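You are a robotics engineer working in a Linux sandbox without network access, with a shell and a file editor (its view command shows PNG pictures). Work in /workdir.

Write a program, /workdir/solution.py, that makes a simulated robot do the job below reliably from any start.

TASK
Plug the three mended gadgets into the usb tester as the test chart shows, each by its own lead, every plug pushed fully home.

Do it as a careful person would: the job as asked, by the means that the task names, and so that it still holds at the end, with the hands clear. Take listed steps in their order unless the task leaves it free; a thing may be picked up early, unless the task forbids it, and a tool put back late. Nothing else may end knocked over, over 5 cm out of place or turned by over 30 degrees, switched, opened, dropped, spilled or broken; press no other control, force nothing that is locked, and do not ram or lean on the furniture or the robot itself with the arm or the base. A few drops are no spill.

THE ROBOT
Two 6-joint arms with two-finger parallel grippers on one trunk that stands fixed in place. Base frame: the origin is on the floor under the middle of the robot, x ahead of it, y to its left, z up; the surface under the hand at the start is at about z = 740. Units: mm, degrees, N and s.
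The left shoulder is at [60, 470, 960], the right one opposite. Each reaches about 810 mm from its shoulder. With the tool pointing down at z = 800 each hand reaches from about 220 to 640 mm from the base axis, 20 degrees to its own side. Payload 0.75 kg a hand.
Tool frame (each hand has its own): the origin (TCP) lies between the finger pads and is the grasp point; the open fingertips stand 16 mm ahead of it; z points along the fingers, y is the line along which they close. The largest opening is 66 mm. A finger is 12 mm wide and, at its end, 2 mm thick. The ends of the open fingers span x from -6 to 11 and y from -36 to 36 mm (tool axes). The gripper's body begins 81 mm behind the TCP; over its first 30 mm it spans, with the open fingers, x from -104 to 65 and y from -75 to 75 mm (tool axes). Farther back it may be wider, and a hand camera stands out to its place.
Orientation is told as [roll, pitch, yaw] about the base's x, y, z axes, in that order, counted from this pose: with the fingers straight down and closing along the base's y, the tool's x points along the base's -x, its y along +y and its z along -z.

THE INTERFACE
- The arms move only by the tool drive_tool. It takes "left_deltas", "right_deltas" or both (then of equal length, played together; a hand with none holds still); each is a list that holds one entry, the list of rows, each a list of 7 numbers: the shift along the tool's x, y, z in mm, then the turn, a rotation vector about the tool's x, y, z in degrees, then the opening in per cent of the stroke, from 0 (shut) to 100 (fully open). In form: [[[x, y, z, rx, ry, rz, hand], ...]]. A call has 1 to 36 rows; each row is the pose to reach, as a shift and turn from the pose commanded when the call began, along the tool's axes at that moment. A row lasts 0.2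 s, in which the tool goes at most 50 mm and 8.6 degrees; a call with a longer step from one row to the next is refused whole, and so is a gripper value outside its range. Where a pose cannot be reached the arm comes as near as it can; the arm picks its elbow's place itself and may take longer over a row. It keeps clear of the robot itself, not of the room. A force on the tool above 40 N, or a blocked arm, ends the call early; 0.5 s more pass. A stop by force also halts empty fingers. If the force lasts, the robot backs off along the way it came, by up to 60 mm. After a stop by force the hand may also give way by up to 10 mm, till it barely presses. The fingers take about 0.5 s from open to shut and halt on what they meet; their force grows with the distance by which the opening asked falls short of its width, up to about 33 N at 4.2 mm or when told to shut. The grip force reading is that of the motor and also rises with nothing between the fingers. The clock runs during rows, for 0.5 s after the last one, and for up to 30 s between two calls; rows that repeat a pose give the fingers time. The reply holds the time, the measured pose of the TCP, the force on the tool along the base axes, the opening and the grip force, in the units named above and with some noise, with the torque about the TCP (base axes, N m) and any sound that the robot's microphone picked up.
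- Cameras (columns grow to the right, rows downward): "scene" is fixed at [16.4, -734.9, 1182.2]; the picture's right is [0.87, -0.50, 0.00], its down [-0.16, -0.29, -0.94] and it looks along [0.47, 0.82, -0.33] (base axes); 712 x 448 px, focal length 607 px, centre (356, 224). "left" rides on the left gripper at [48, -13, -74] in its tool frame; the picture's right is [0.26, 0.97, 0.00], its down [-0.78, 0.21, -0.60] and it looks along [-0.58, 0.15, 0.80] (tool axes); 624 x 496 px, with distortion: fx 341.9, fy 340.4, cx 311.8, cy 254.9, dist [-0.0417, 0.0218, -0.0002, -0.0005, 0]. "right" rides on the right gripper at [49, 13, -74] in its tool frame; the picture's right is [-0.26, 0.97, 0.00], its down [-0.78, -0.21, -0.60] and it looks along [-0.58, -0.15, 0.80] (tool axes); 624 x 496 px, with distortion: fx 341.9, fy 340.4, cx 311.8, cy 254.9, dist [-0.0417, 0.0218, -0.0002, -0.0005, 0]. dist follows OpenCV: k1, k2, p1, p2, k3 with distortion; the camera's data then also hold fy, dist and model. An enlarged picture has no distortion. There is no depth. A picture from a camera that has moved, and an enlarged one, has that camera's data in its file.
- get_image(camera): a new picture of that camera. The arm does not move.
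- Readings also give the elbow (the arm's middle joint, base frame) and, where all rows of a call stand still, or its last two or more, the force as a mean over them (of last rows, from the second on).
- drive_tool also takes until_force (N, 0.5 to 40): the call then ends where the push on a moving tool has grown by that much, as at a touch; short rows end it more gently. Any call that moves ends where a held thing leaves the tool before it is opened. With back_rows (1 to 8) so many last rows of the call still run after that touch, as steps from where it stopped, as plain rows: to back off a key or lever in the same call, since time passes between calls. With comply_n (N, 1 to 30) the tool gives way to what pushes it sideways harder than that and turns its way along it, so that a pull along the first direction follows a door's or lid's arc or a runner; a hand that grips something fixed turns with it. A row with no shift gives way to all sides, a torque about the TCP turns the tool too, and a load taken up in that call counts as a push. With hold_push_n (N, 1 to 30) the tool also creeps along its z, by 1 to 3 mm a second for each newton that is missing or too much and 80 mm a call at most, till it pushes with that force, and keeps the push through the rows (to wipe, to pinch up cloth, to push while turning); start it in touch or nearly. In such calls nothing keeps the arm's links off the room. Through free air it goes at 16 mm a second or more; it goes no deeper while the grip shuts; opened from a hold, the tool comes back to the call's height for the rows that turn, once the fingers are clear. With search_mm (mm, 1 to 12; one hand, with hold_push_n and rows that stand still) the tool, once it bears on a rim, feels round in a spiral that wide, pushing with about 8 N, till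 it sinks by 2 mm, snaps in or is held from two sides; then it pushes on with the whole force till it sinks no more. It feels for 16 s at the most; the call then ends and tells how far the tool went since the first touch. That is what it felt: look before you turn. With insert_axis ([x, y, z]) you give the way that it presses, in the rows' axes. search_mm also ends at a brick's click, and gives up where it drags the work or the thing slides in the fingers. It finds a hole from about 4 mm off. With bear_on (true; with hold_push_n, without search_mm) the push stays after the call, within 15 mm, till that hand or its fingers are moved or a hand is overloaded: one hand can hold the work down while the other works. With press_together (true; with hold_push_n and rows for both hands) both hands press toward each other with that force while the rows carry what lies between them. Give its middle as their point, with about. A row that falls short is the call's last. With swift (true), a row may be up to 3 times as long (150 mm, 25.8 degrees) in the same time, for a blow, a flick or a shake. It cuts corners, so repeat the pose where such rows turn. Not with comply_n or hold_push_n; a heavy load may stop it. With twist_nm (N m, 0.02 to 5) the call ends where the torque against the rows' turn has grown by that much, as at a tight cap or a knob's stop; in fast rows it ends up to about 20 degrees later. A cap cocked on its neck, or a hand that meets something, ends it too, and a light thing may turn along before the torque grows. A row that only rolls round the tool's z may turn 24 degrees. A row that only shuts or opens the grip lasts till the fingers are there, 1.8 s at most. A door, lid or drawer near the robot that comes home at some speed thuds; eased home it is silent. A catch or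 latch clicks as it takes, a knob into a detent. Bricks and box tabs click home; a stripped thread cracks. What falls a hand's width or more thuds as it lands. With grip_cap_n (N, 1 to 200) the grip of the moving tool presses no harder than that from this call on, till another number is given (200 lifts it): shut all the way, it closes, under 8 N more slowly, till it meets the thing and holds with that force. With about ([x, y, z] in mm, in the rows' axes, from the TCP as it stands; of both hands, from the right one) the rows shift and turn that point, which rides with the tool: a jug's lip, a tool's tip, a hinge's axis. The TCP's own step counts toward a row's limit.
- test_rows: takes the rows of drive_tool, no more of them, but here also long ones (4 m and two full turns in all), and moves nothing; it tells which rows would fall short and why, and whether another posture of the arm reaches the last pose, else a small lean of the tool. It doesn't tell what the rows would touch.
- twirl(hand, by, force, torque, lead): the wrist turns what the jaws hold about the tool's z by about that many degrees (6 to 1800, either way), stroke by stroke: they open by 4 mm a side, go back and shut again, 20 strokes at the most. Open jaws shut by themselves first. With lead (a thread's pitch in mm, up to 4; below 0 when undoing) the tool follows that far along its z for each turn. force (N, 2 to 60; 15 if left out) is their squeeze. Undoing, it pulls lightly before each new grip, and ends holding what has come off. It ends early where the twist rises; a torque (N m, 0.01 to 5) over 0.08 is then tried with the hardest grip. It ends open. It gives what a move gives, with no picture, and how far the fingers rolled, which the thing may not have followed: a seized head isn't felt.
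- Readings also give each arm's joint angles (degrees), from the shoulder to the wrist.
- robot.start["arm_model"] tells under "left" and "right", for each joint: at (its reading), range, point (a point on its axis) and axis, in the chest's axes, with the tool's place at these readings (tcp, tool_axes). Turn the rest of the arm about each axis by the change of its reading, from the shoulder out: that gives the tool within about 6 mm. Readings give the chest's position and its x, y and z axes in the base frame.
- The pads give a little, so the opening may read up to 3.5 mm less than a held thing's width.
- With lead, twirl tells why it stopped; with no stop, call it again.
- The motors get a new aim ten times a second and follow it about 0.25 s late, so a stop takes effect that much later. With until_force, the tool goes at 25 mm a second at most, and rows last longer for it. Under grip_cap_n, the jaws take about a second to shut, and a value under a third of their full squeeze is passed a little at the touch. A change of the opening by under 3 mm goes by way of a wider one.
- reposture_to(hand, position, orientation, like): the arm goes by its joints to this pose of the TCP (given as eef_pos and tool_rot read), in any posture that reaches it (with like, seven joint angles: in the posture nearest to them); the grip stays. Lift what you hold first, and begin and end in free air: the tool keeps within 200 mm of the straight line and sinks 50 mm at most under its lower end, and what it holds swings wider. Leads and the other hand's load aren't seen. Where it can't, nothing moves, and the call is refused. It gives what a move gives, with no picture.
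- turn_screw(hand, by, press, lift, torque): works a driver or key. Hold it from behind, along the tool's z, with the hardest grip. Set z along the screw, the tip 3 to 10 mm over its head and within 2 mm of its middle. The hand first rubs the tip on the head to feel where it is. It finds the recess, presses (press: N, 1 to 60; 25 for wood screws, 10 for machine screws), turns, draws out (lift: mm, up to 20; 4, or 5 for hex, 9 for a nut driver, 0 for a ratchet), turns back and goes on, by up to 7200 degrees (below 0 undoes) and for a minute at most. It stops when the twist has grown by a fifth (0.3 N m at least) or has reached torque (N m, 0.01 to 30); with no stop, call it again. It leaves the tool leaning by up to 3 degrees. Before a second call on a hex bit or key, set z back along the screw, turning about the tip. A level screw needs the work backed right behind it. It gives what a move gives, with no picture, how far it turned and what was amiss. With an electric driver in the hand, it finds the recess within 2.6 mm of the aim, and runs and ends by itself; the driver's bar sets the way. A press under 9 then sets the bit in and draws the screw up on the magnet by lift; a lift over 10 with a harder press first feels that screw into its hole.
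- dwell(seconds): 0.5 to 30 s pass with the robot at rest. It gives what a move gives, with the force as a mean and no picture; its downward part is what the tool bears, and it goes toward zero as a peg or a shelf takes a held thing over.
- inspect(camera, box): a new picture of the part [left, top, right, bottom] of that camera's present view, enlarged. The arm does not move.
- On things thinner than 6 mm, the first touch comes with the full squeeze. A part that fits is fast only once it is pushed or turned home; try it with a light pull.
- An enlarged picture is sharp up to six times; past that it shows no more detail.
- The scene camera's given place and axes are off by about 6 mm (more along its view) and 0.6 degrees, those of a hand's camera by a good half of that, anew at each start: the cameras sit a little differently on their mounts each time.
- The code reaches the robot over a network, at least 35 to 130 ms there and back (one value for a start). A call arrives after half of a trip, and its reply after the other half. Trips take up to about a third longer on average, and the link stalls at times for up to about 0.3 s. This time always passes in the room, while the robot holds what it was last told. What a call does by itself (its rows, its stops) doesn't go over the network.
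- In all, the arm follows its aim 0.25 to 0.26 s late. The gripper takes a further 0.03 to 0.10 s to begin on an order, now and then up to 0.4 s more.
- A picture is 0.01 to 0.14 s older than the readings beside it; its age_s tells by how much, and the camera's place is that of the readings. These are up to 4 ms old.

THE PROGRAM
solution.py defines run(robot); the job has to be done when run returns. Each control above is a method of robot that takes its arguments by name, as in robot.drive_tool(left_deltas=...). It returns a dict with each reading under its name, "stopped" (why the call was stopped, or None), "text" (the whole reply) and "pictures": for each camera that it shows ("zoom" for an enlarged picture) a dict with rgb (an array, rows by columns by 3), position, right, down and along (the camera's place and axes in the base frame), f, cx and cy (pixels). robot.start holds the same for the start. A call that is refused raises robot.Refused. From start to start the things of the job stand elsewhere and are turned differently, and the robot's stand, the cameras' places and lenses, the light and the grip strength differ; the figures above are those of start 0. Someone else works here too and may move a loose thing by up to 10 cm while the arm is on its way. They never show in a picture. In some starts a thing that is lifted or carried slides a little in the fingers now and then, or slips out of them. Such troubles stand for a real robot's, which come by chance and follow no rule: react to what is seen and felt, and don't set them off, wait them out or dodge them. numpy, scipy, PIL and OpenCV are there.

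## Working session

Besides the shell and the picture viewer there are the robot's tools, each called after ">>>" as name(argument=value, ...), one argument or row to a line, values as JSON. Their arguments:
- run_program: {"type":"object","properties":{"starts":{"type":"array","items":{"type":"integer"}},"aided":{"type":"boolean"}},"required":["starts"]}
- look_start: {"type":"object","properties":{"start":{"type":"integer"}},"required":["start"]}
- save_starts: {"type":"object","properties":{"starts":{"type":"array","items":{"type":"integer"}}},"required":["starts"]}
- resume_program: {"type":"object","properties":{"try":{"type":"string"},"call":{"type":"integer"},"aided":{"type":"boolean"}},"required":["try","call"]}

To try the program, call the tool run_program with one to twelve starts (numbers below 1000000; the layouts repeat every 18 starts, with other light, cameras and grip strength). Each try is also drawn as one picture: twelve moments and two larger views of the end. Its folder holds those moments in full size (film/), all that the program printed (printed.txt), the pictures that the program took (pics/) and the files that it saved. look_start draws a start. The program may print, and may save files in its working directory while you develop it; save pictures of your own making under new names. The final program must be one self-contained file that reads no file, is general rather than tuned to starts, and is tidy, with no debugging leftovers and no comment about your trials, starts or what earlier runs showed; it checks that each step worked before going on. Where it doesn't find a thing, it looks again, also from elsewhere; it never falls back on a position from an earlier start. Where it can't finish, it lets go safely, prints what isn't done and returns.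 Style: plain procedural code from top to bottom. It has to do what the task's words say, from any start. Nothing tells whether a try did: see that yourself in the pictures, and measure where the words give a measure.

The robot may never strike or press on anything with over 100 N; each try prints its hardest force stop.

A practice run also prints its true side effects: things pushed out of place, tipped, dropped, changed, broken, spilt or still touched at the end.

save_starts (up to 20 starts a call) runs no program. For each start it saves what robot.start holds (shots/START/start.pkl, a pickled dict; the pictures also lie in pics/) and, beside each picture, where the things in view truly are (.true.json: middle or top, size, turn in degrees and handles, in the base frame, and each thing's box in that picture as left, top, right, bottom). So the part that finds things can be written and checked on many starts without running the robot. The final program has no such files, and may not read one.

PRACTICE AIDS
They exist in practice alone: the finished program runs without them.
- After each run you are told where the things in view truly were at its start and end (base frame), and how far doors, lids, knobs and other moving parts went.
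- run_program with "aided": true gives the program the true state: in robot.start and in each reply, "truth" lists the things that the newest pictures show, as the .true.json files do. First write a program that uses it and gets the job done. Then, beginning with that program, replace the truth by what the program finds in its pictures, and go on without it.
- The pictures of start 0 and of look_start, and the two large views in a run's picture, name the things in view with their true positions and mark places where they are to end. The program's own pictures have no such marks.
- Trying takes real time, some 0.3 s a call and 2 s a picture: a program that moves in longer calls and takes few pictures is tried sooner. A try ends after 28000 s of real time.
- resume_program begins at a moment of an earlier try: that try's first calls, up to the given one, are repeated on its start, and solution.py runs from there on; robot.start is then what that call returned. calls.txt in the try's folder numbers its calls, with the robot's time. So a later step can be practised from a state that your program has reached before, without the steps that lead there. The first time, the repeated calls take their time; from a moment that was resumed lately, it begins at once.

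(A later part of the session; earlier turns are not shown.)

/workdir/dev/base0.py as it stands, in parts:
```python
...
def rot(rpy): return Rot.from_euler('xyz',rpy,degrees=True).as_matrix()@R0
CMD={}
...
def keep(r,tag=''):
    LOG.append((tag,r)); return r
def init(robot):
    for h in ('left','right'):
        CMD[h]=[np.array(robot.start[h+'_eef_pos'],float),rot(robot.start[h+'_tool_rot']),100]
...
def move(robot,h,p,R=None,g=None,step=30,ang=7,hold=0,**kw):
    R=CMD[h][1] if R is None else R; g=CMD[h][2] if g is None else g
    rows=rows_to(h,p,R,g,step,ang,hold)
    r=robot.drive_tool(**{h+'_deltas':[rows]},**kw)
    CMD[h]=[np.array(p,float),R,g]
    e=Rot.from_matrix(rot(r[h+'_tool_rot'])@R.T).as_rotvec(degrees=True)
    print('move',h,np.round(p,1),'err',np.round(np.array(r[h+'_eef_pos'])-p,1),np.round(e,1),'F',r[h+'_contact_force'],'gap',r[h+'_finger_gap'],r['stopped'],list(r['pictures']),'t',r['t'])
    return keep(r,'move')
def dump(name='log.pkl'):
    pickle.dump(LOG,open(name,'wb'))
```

>>> run_program(
  starts=[1],
  aided=true,
)

```text
start 1: the program ran to its end; ended at 8 s after 10 calls; force stops 0; side effects: none; picture: runs/002_start1/film.png
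truly, at the start (base frame, mm): white lead middle [317.0, 24.0, 754.0]; white small plug middle [319.0, 219.0, 757.0], turned -1.0 degrees; white usb plug middle [315.0, -173.0, 757.0], turned 179.0 degrees; orange lead middle [366.0, -7.0, 754.0]; orange usb plug middle [369.0, 205.0, 757.0], turned -1.0 degrees; orange small plug middle [364.0, -217.0, 757.0], turned 179.0 degrees; black lead middle [416.0, 13.0, 754.0]; black usb plug middle [419.0, 209.0, 757.0], turned -1.0 degrees; black round plug middle [414.0, -184.0, 758.0], turned 179.0 degrees; blue battery pack middle [544.0, -225.0, 778.0], turned -91.0 degrees; pocket bug zapper middle [545.0, -104.0, 804.0], turned -91.0 degrees; folded blue shirt middle [391.0, -425.0, 771.0], turned -89.0 degrees; folded blue shirt middle [390.0, -433.0, 750.0], turned -91.0 degrees; brown work board middle [451.0, 2.0, 752.0], turned -91.0 degrees; usb tester middle [547.0, 63.0, 787.0], turned -91.0 degrees; wooden night light middle [544.0, 229.0, 806.0], turned -91.0 degrees
truly, at the end (base frame, mm): white lead middle [317.0, 24.0, 754.0]; white small plug middle [319.0, 219.0, 757.0], turned -1.0 degrees; white usb plug middle [315.0, -173.0, 757.0], turned 179.0 degrees; orange lead middle [366.0, -7.0, 754.0]; orange usb plug middle [369.0, 205.0, 757.0], turned -1.0 degrees; orange small plug middle [364.0, -217.0, 757.0], turned 179.0 degrees; black lead middle [416.0, 13.0, 754.0]; black usb plug middle [419.0, 209.0, 757.0], turned -1.0 degrees; black round plug middle [414.0, -184.0, 758.0], turned 179.0 degrees; usb tester middle [547.0, 63.0, 787.0], turned -91.0 degrees; brown work board middle [451.0, 2.0, 752.0], turned -91.0 degrees; wooden night light middle [544.0, 229.0, 806.0], turned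 -91.0 degrees; pocket bug zapper middle [545.0, -104.0, 804.0], turned -91.0 degrees; folded blue shirt middle [391.0, -425.0, 771.0], turned -89.0 degrees; folded blue shirt middle [390.0, -433.0, 750.0], turned -91.0 degrees; test chart middle [742.0, 40.0, 873.0], turned -91.0 degrees
es the last pose from here)', 'truth': [{'name': 'white lead', 'centre': [317.0, 24.0, 754.0], 'corners': [[315.0, -151.0, 757.0], [318.0, 199.0, 757.0], [318.0, 199.0, 757.0], [315.0, -151.0, 757.0]], 'top_z': 757.0}, {'name': 'white small plug', 'centre': [319.0, 219.0, 757.0], 'size': [13.0, 10.0, 44.0], 'yaw': -1.0, 'tilt': 90, 'foot_top_z': [752.0, 762.0]}, {'name': 'white usb plug', 'centre': [315.0, -173.0, 757.0], 'size': [16.0, 11.0, 47.0], 'yaw': 179.0, 'tilt': 90, 'foot_top_z': [752.0, 763.0]}, {'name': 'orange lead', 'centre': [366.0, -7.0, 754.0], 'corners': [[364.0, -197.0, 757.0], [368.0, 183.0, 757.0], [368.0, 183.0, 757.0], [364.0, -197.0, 757.0]], 'top_z': 757.0}, {'name': 'orange usb plug', 'centre': [369.0, 205.0, 757.0], 'size': [16.0, 11.0, 47.0], 'yaw': -1.0, 'tilt': 90, 'foot_top_z': [752.0, 763.0]}, {'name': 'orange small plug', 'centre': [364.0, -217.0, 757.0], 'size': [13.0, 10.0, 44.0], 'yaw': 179.0, 'tilt': 90, 'foot_top_z': [752.0, 762.0]}, {'name': 'black lead', 'centre': [416.0, 13.0, 754.0], 'corners': [[415.0, -162.0, 758.0], [418.0, 188.0, 757.0], [418.0, 188.0, 757.0], [415.0, -162.0, 758.0]], 'top_z': 758.0}, {'name': 'black usb plug', 'centre': [419.0, 209.0, 757.0], 'size': [16.0, 11.0, 47.0], 'yaw': -1.0, 'tilt': 90, 'foot_top_z': [752.0, 763.0]}, {'name': 'black round plug', 'centre': [414.0, -184.0, 758.0], 'size': [12.0, 12.0, 48.0], 'yaw': 179.0, 'tilt': 90, 'foot_top_z': [752.0, 764.0]}, {'name': 'usb tester', 'centre': [547.0, 63.0, 787.0],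 'size': [170.0, 80.0, 70.0], 'yaw': -91.0, 'tilt': 0, 'foot_top_z': [752.0, 822.0]}, {'name': 'brown work board', 'centre': [451.0, 2.0, 752.0], 'size': [560.0, 340.0, 24.0], 'yaw': -91.0, 'tilt': 0, 'foot_top_z': [740.0, 764.0]}, {'name': 'wooden night light', 'centre': [544.0, 229.0, 806.0], 'size': [70.0, 70.0, 109.0], 'yaw': -91.0, 'tilt': 0, 'foot_top_z': [752.0, 861.0]}, {'name': 'pocket bug zapper', 'centre': [545.0, -104.0, 804.0], 'size': [80.0, 80.0, 105.0], 'yaw': -91.0, 'tilt': 0, 'foot_top_z': [752.0, 857.0]}, {'name': 'folded blue shirt', 'centre': [391.0, -425.0, 771.0], 'size': [189.0, 229.0, 21.0], 'yaw': -89.0, 'tilt': 0, 'foot_top_z': [761.0, 782.0]}, {'name': 'folded blue shirt', 'centre': [390.0, -433.0, 750.0], 'size': [189.0, 229.0, 21.0], 'yaw': -91.0, 'tilt': 0, 'foot_top_z': [738.0, 762.0]}, {'name': 'test chart', 'centre': [742.0, 40.0, 873.0], 'size': [420.0, 193.0, 265.0], 'yaw': -91.0, 'tilt': 0, 'foot_top_z': [740.0, 1005.0]}], 'pictures': {}}
```

```bash
cd /workdir; ls; ls -R tries 2>/dev/null | head -60
```

```text
dev
pics
runs
shots
solution.py
start0
v
```

```bash
cd /workdir; ls -R runs | head -80; cut -c1-400 runs/002_start1/printed.txt | grep -v truth | head -120; cat runs/002_start1/calls.txt | cut -c1-200
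```

```text
runs:
002_start1

runs/002_start1:
calls.txt
film
film.png
log.pkl
pics
printed.txt
solution.py

runs/002_start1/film:
00_0s.png
01_0s.png
02_5s.png
03_5s.png
04_5s.png
05_5s.png
06_7s.png
07_7s.png
08_7s.png
09_7s.png
10_8s.png
11_8s.png

runs/002_start1/pics:
000_left.json
000_left.png
000_right.json
000_right.png
000_scene.json
000_scene.png
005_zoom.json
005_zoom.png
007_zoom.json
007_zoom.png
008_left.json
008_left.png
009_scene.json
009_scene.png
/workdir/runs/002_start1 ['.link', 'solution.py', 'printed.txt', 'pics'] True
<class 'list'> ['white lead', 'white small plug', 'white usb plug', 'orange lead', 'orange usb plug', 'orange small plug', 'black lead', 'black usb plug', 'black round plug', 'blue battery pack', 'pocket bug zapper', 'folded blue shirt', 'brown work board', 'usb tester', 'wooden night light']
move right [ 330 -330 1000] err [ 1.2  3.  -1.7] [0.1 0.3 0.3] F [4.0, 3.3, 0.6] gap 66.1 None [] t 1.6
t: 1.6
left_eef_pos: [264.3, 119.4, 1083.5]
left_tool_rot: [0.9, 0.6, -0.2]
left_contact_force: [1.7, -3.5, 2.5]
left_wrist_torque: [0.09, -0.03, 0.02]
left_finger_gap: 65.9
left_finger_force: 0.2
left_joint angles: [59.8, 10.3, 0.0, 72.3, 0.1, 98.5, 59.5]
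left_elbow: [115.8, 373.1, 1246.5]
right_eef_pos: [331.2, -327.0, 998.3]
right_tool_rot: [0.1, 0.3, 0.3]
right_contact_force: [4.0, 3.3, 0.6]
right_wrist_torque: [-0.05, 0.06, -0.09]
right_finger_gap: 66.1
right_finger_force: 0.0
right_joint angles: [27.7, -8.4, 0.0, 111.4, 0.2, 77.3, 27.3]
right_elbow: [72.5, -463.5, 1266.6]
right joints allow a turn about the tool's z of: [140.0, -200.0]
chest position: [-0.1, -0.1, 959.7]
chest axes: [[1.0, 0.0, 0.0], [0.0, 1.0, 0.0], [0.0, 0.0, 1.0]]
move left [421. 230. 860.] err [-0.1 -3.8  4.4] [-0.9  0.1 -0.1] F [0.2, -1.1, 2.0] gap 65.9 None [] t 4.1
move left [456. 230. 805.] err [-4.7 -2.5 -0.5] [-0.4  0.7 -0.3] F [-3.8, 3.0, 2.9] gap 65.9 None [] t 5.3
2.97 times; it has an f, cx and cy of its own
{'position': array([376.3, 216.5, 853.4]), 'right': array([-0.2254,  0.9676, -0.1129]), 'down': array([0.4625, 0.2083, 0.8618]), 'along': array([ 0.8575,  0.142 , -0.4946]), 'f': 1013.9, 'cx': 311.0, 'cy': 466.2, 'age_s': 0.04} (497, 624, 3)
move left [456. 114. 805.] err [-1.2  0.3  0.5] [-0.2  0.4 -0.4] F [-3.8, 5.1, 1.7] gap 65.9 None [] t 6.7
taken
t: 7.9
left_eef_pos: [455.1, 114.1, 805.5]
left_tool_rot: [-0.2, -24.5, -0.2]
left_contact_force: [-4.3, 4.8, 1.8]
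left_mean force: [-4.25, 5.62, 1.36]
left_wrist_torque: [-0.01, -0.07, -0.13]
left_finger_gap: 65.9
left_finger_force: 0.0
left_joint angles: [48.7, 37.4, 0.0, 88.4, -28.1, 40.9, 67.7]
left_elbow: [212.5, 299.9, 1161.4]
right_eef_pos: [330.6, -327.2, 998.0]
right_tool_rot: [0.1, 0.4, 0.3]
right_contact_force: [3.2, 3.3, 0.9]
right_mean force: [3.13, 2.4, 0.58]
right_wrist_torque: [-0.05, 0.02, -0.09]
right_finger_gap: 66.1
right_finger_force: 0.0
right_joint angles: [27.7, -8.5, 0.0, 111.6, 0.3, 77.2, 27.3]
right_elbow: [72.3, -463.0, 1264.5]
chest position: [-0.1, -0.1, 959.7]
chest axes: [[1.0, 0.0, 0.0], [0.0, 1.0, 0.0], [0.0, 0.0, 1.0]]
1 1.6 s drive_tool
2 4.1 s drive_tool
3 5.3 s drive_tool
4 5.3 s inspect
5 6.7 s drive_tool
6 6.7 s inspect
7 6.8 s get_image
8 6.9 s get_image
9 7.9 s dwell
10 8.0 s test_rows
```

View /workdir/runs/002_start1/film.png

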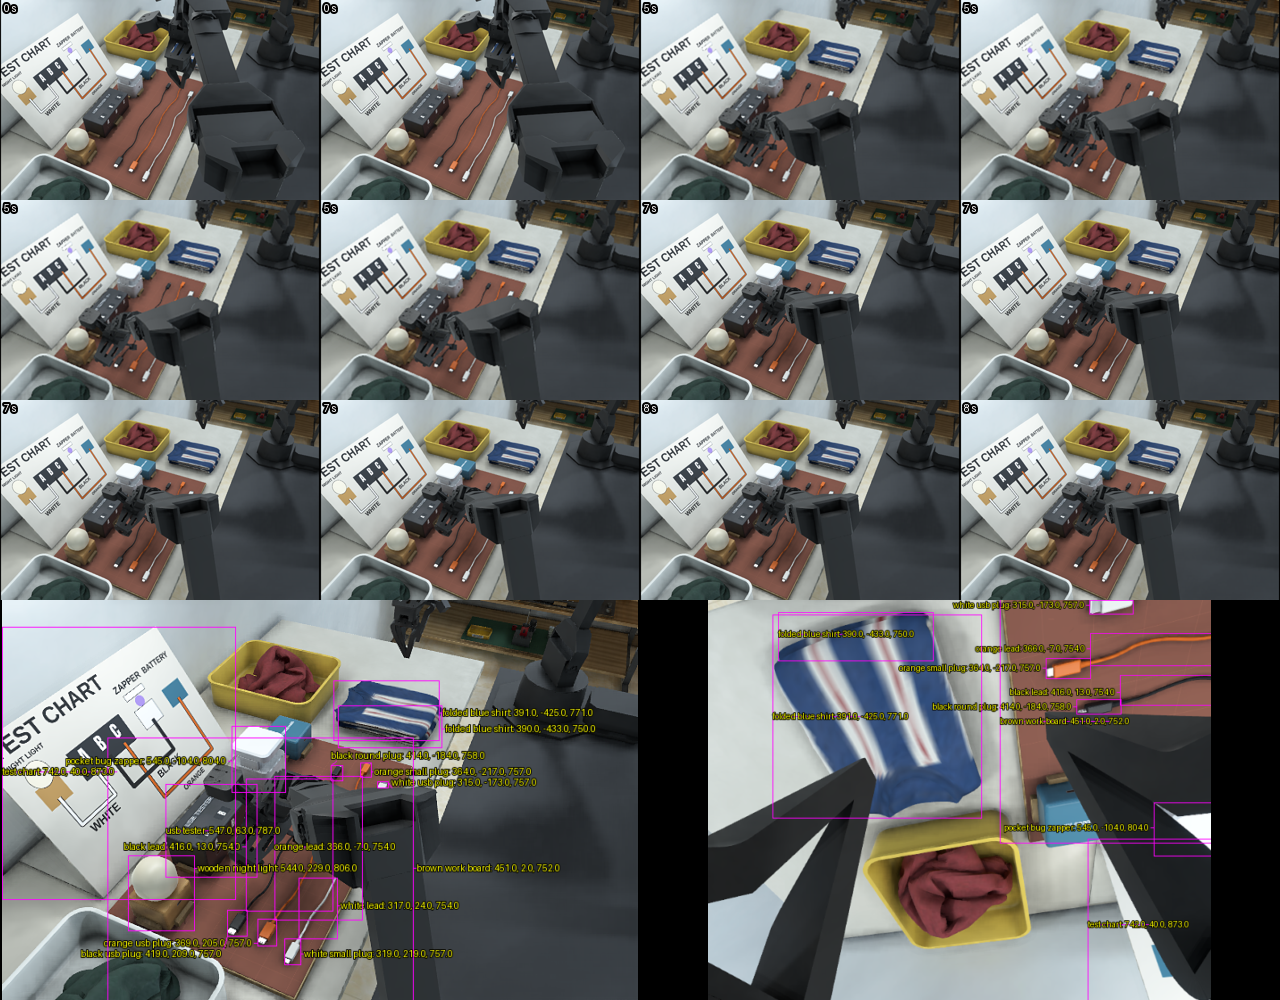

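```bash
cd /workdir; cat > dev/mont.py <<'EOF'
import sys,cv2,numpy as np
# mont.py out cols [scale] files...  (hand pictures turned upright)
def mont(ims,cols,labels=None):
    H=max(i.shape[0] for i in ims); W=max(i.shape[1] for i in ims)
    rows=(len(ims)+cols-1)//cols
    out=np.zeros((rows*H,cols*W,3),np.uint8)
    for k,i in enumerate(ims):
        i=np.ascontiguousarray(i)
        if labels: cv2.putText(i,labels[k],(4,16),0,0.5,(0,255,0),1,cv2.LINE_AA)
        out[k//cols*H:k//cols*H+i.shape[0],k%cols*W:k%cols*W+i.shape[1]]=i
    return out
if __name__=='__main__':
    out,cols,sc=sys.argv[1],int(sys.argv[2]),float(sys.argv[3]); fs=sys.argv[4:]
    ims=[]
    for f in fs:
        i=cv2.imread(f)
        if 'scene' not in f and 'film' not in f: i=i[::-1,::-1]
        ims.append(cv2.resize(i,None,fx=sc,fy=sc,interpolation=cv2.INTER_AREA))
    cv2.imwrite(out,mont(ims,cols,[f.split('/')[-1][:-4] for f in fs]))
EOF
R=runs/002_start1/pics; python3 dev/mont.py v/a.png 2 1 $R/005_zoom.png $R/007_zoom.png $R/008_left.png $R/009_scene.png; python3 -c "
import pickle
L=pickle.load(open('runs/002_start1/log.pkl','rb'))
print(L[-1][1]['text']); print(L[-1][1].keys()); print(L[0][1].keys()); print(L[3][1].keys()); print(L[-3][1].keys())"
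```

```text
left hand would fall short: row 1 (row 1: joint 2 at its end (1 is at the shoulder); short by 142.0 mm and 0.0 degrees; no clear posture reaches the last pose from here)
dict_keys(['stopped', 'text', 'left hand would fall short', 'truth', 'pictures'])
dict_keys(['stopped', 'text', 't', 'left_eef_pos', 'left_tool_rot', 'left_contact_force', 'left_wrist_torque', 'left_finger_gap', 'left_finger_force', 'left_joint angles', 'left_elbow', 'right_eef_pos', 'right_tool_rot', 'right_contact_force', 'right_wrist_torque', 'right_finger_gap', 'right_finger_force', 'right_joint angles', 'right_elbow', "right joints allow a turn about the tool's z of", 'chest position', 'chest axes', 'truth', 'pictures'])
dict_keys(['stopped', 'text', '2.97 times; it has an f, cx and cy of its own', 'truth', 'pictures'])
dict_keys(['stopped', 'text', 'taken', 'truth', 'pictures'])
```

View /workdir/v/a.png

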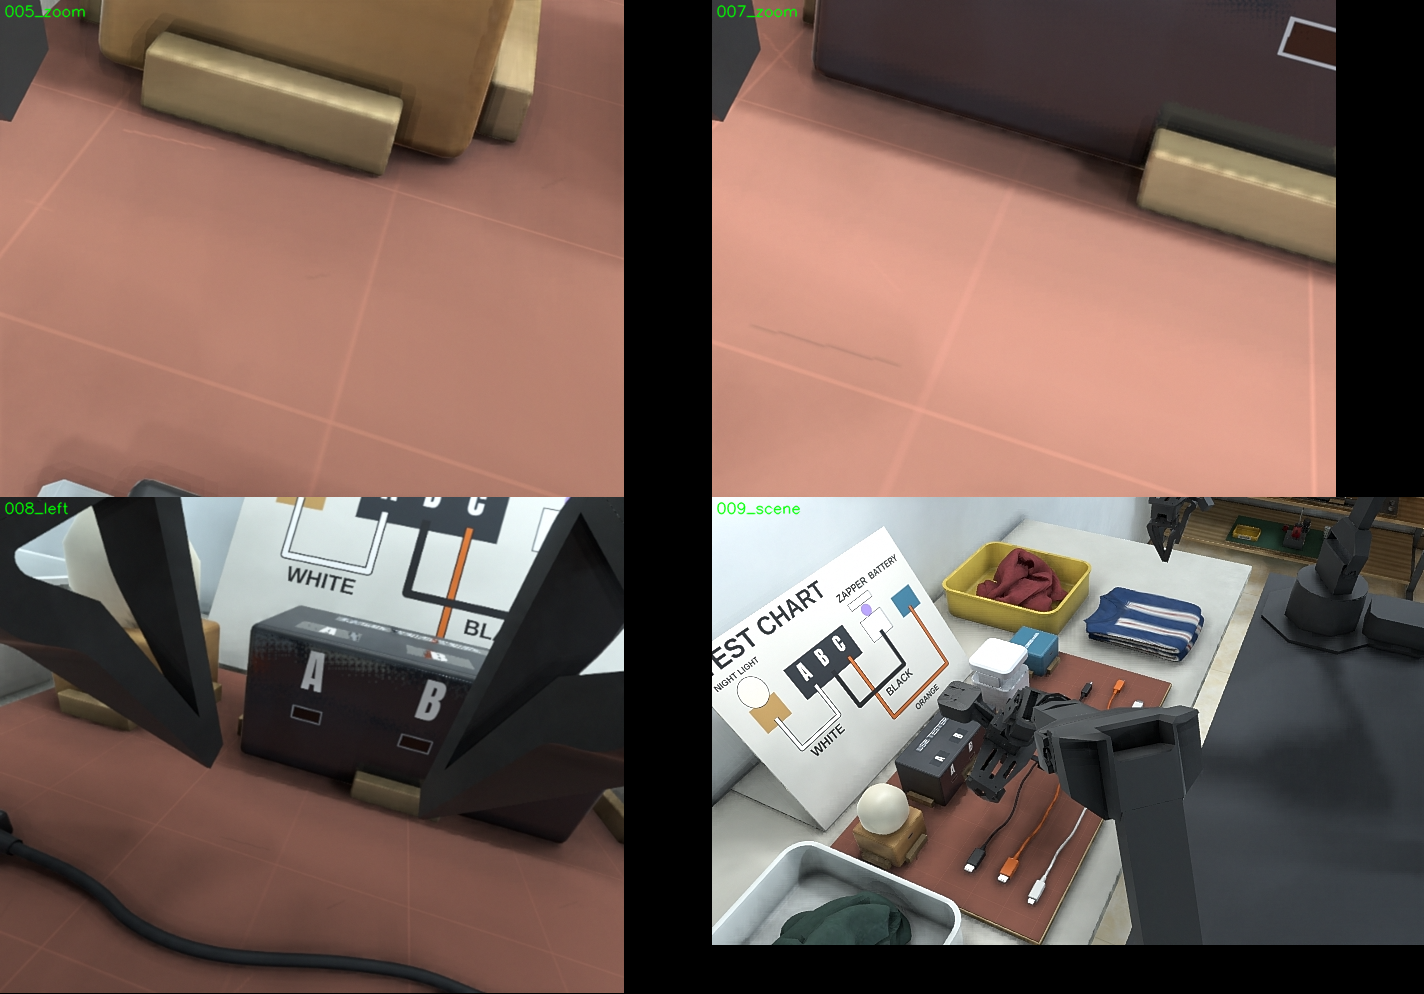

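```bash
cd /workdir; cat >> dev/base0.py <<'EOF'
def proj(c,P):
    P=np.atleast_2d(P)-c['position']; x=P@c['right']/(P@c['along']); y=P@c['down']/(P@c['along'])
    if 'dist' in c:
        k1,k2,p1,p2,k3=c['dist']; r=x*x+y*y; s=1+k1*r+k2*r*r
        x,y=x*s+2*p1*x*y+p2*(r+2*x*x),y*s+p1*(r+2*y*y)+2*p2*x*y
    return np.c_[c['cx']+c['f']*x,c['cy']+c.get('fy',c['f'])*y]
def shot(robot,h,tag=''):
    r=keep(robot.get_image(camera=h),tag); return r['pictures'][h]
def zoom(robot,h,uv,z,tag=''):
    w,hh=624/z/2,496/z/2
    u=float(np.clip(uv[0],w,624-w)); v=float(np.clip(uv[1],hh,496-hh))
    r=keep(robot.inspect(camera=h,box=[int(u-w),int(v-hh),int(u+w),int(v+hh)]),tag); return r['pictures']['zoom']
def board(T):
    b=T['brown work board']; a=np.radians(b['yaw']+90)
    return np.array(b['centre']),Rot.from_euler('z',a).as_matrix()
EOF
cat > dev/e2.py <<'EOF'
def run(robot):
    init(robot)
    T={t['name']:t for t in robot.start['truth']}
    b,B=board(T)
    W=lambda *p: b+B@np.array(p,float)
    move(robot,'right',[330,-330,1000],rot([0,0,0]))
    move(robot,'left',W(-20,228,120),rot([0,-30,0]))
    for h,ys in (('left',(228,112,62,12)),('right',(-105,-226))):
        for y in ys:
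            move(robot,h,W(-20,y,110 if y==-105 else 40),rot([0,-30,0]))
            move(robot,h,W(10,y,35),rot([0,-30,0]),hold=1)
            c=shot(robot,h,f'sock{y}')
            zoom(robot,h,proj(c,W(55,y,30))[0],2.5,f'sockz{y}')
        move(robot,h,CMD[h][0],g=22,hold=3); shot(robot,h,'gap22')
        move(robot,h,CMD[h][0],g=0,hold=3); shot(robot,h,'gap0')
        move(robot,h,W(-40,ys[-1],120),g=100)
        for n in (['black usb plug','orange usb plug','white small plug'] if h=='left' else ['black round plug','orange small plug','white usb plug']):
            p=np.array(T[n]['centre'])
            move(robot,h,p+[0,0,80],rot([0,0,0]))
            move(robot,h,p+[0,0,40],rot([0,0,0]),hold=1)
            c=shot(robot,h,n)
            zoom(robot,h,proj(c,p)[0],2.5,n+'z')
        if h=='left': move(robot,h,[330,330,1000])
    dump()
EOF
cat dev/base0.py dev/e2.py > solution.py
```

```text
(no output)
```

>>> run_program(
  starts=[1],
  aided=true,
)

```text
start 1: the program ran to its end; ended at 48 s after 61 calls; force stops 0; side effects: none; picture: runs/003_start1/film.png
truly, at the start (base frame, mm): white lead middle [317.0, 24.0, 754.0]; white small plug middle [319.0, 219.0, 757.0], turned -1.0 degrees; white usb plug middle [315.0, -173.0, 757.0], turned 179.0 degrees; orange lead middle [366.0, -7.0, 754.0]; orange usb plug middle [369.0, 205.0, 757.0], turned -1.0 degrees; orange small plug middle [364.0, -217.0, 757.0], turned 179.0 degrees; black lead middle [416.0, 13.0, 754.0]; black usb plug middle [419.0, 209.0, 757.0], turned -1.0 degrees; black round plug middle [414.0, -184.0, 758.0], turned 179.0 degrees; blue battery pack middle [544.0, -225.0, 778.0], turned -91.0 degrees; pocket bug zapper middle [545.0, -104.0, 804.0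], turned -91.0 degrees; folded blue shirt middle [391.0, -425.0, 771.0], turned -89.0 degrees; folded blue shirt middle [390.0, -433.0, 750.0], turned -91.0 degrees; brown work board middle [451.0, 2.0, 752.0], turned -91.0 degrees; usb tester middle [547.0, 63.0, 787.0], turned -91.0 degrees; wooden night light middle [544.0, 229.0, 806.0], turned -91.0 degrees
truly, at the end (base frame, mm): white lead middle [317.0, 24.0, 754.0]; white small plug middle [319.0, 219.0, 757.0], turned -1.0 degrees; white usb plug middle [315.0, -173.0, 757.0], turned 179.0 degrees; orange lead middle [366.0, -7.0, 754.0]; orange usb plug middle [369.0, 205.0, 757.0], turned -1.0 degrees; orange small plug middle [364.0, -217.0, 757.0], turned 179.0 degrees; black lead middle [416.0, 13.0, 754.0]; black usb plug middle [419.0, 209.0, 757.0], turned -1.0 degrees; black round plug middle [414.0, -184.0, 758.0], turned 179.0 degrees; brown work board middle [451.0, 2.0, 752.0], turned -91.0 degrees; blue battery pack middle [544.0, -225.0, 778.0], turned -91.0 degrees; pocket bug zapper middle [545.0, -104.0, 804.0], turned -91.0 degrees; folded blue shirt middle [391.0, -425.0, 771.0], turned -89.0 degrees; folded blue shirt middle [390.0, -433.0, 750.0], turned -91.0 degrees; green football shirt middle [502.0, 417.0, 776.0]; wooden night light middle [544.0, 229.0, 806.0], turned -91.0 degrees
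.2] F [-5.8, 8.3, 1.4] gap 14.7 None [] t 15.4
move left [461.2  13.8 787. ] err [-1.7 -1.9  0.1] [0.1 0.2 0.1] F [-1.4, 2.5, 2.1] gap 0.0 None [] t 17.0
move left [411.2  14.7 872. ] err [  2.6  -1.  -10.5] [ 0.7  0.3 -0.1] F [5.7, -9.6, -2.4] gap 66.3 None [] t 18.4
move left [419. 209. 837.] err [ 1.6 -2.5 -6.1] [ 0.2  0.6 -0. ] F [5.6, -5.2, -2.8] gap 66.3 None [] t 20.4
move left [419. 209. 797.] err [ 3.2 -4.1  5.1] [-0.6 -0.3  0.1] F [0.0, -0.7, 2.3] gap 66.3 None [] t 21.5
move left [369. 205. 837.] err [ 0.6 -1.4 -3.8] [-0.1  0.5 -0.4] F [5.9, -4.2, -1.8] gap 66.3 None [] t 22.8
move left [369. 205. 797.] err [ 1.7 -1.8  6.3] [-0.8 -0.4 -0.1] F [0.8, -0.8, 2.1] gap 66.3 None [] t 23.9
move left [319. 219. 837.] err [ 1.4 -0.5 -2.8] [-0.2  0.3 -0.2] F [4.5, -3.7, -2.3] gap 66.3 None [] t 25.2
move left [319. 219. 797.] err [ 2.9 -1.7  5.5] [-0.9 -0.4 -0. ] F [0.2, -0.7, 2.9] gap 66.3 None [] t 26.3
move left [ 330  330 1000] err [-3.3 -1.9 -6.9] [-0.3  1.1  0. ] F [-0.1, -1.2, -3.0] gap 66.3 None [] t 28.6
move right [ 429.2 -102.6  862. ] err [ 0.  -5.1  1.9] [-0.3  0.3 -0. ] F [-2.8, -4.4, 1.9] gap 66.1 None [] t 31.2
move right [ 459.2 -103.2  787. ] err [-1.7  1.   2.6] [-0.3  0.1  0.6] F [-4.0, -3.8, 2.4] gap 66.1 None [] t 32.5
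move right [ 427.1 -223.6  792. ] err [-1.2  3.2 -2.7] [-0.3  0.3  0.4] F [3.8, 3.5, -3.9] gap 66.1 None [] t 34.2
move right [ 457.1 -224.1  787. ] err [-2.5  1.7  2.4] [0.2 0.  0.2] F [-4.5, -2.9, 1.9] gap 66.1 None [] t 35.4
move right [ 457.1 -224.1  787. ] err [-1.3  2.   2.6] [ 0.1 -0.1  0.2] F [-3.0, -2.2, 1.5] gap 14.4 None [] t 37.2
move right [ 457.1 -224.1  787. ] err [-1.6  2.7  2.3] [0.3 0.1 0.1] F [-2.8, -0.6, 1.6] gap 0.1 None [] t 38.9
move right [ 407.1 -223.3  872. ] err [ 4.2 -0.8 -2.6] [ 0.2  0.2 -0.5] F [4.1, 3.7, -2.6] gap 65.9 None [] t 40.3
move right [ 414. -184.  838.] err [-2.6  0.8  3.2] [ 0.  -0.3  0.2] F [-4.6, -3.3, 0.5] gap 65.9 None [] t 41.8
move right [ 414. -184.  798.] err [1.5 4.1 5.8] [ 0.4 -0.6  0.2] F [0.3, 1.9, 2.6] gap 65.9 None [] t 43.0
move right [ 364. -217.  837.] err [ 3.  -1.6 -3.7] [-0.3  0.2  0.1] F [4.6, 3.0, -1.9] gap 65.9 None [] t 44.5
move right [ 364. -217.  797.] err [ 4.  -0.4  6.2] [ 0.5 -0.7  0.1] F [1.5, -0.2, 1.9] gap 65.9 None [] t 45.6
move right [ 315. -173.  837.] err [-0.5 -4.  -5.8] [-0.7  0.4  0.2] F [0.9, -0.1, -3.0] gap 65.9 None [] t 46.9
move right [ 315. -173.  797.] err [3.8 0.9 4.3] [ 0.5 -0.7  0.1] F [0.5, -0.3, 2.2] gap 65.9 None [] t 48.0
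```

```bash
cd /workdir; R=$(ls -d runs/* | tail -1); ls $R/pics/*.png | tr '\n' ' '; python3 dev/mont.py v/a.png 3 0.85 $(ls $R/pics/*.png | sed -n '4,15p');  python3 dev/mont.py v/b.png 3 0.85 $(ls $R/pics/*.png | sed -n '16,31p')
```

```text
runs/003_start1/pics/000_left.png runs/003_start1/pics/000_right.png runs/003_start1/pics/000_scene.png runs/003_start1/pics/006_left.png runs/003_start1/pics/007_zoom.png runs/003_start1/pics/010_left.png runs/003_start1/pics/011_zoom.png runs/003_start1/pics/015_left.png runs/003_start1/pics/016_zoom.png runs/003_start1/pics/019_left.png runs/003_start1/pics/020_zoom.png runs/003_start1/pics/022_left.png runs/003_start1/pics/025_left.png runs/003_start1/pics/029_left.png runs/003_start1/pics/030_zoom.png runs/003_start1/pics/034_left.png runs/003_start1/pics/035_zoom.png runs/003_start1/pics/038_left.png runs/003_start1/pics/039_zoom.png runs/003_start1/pics/044_right.png runs/003_start1/pics/045_zoom.png runs/003_start1/pics/049_right.png runs/003_start1/pics/050_zoom.png runs/003_start1/pics/052_right.png runs/003_start1/pics/054_right.png runs/003_start1/pics/059_right.png runs/003_start1/pics/060_zoom.png runs/003_start1/pics/064_right.png runs/003_start1/pics/065_zoom.png runs/003_start1/pics/068_right.png runs/003_start1/pics/069_zoom.png 
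```

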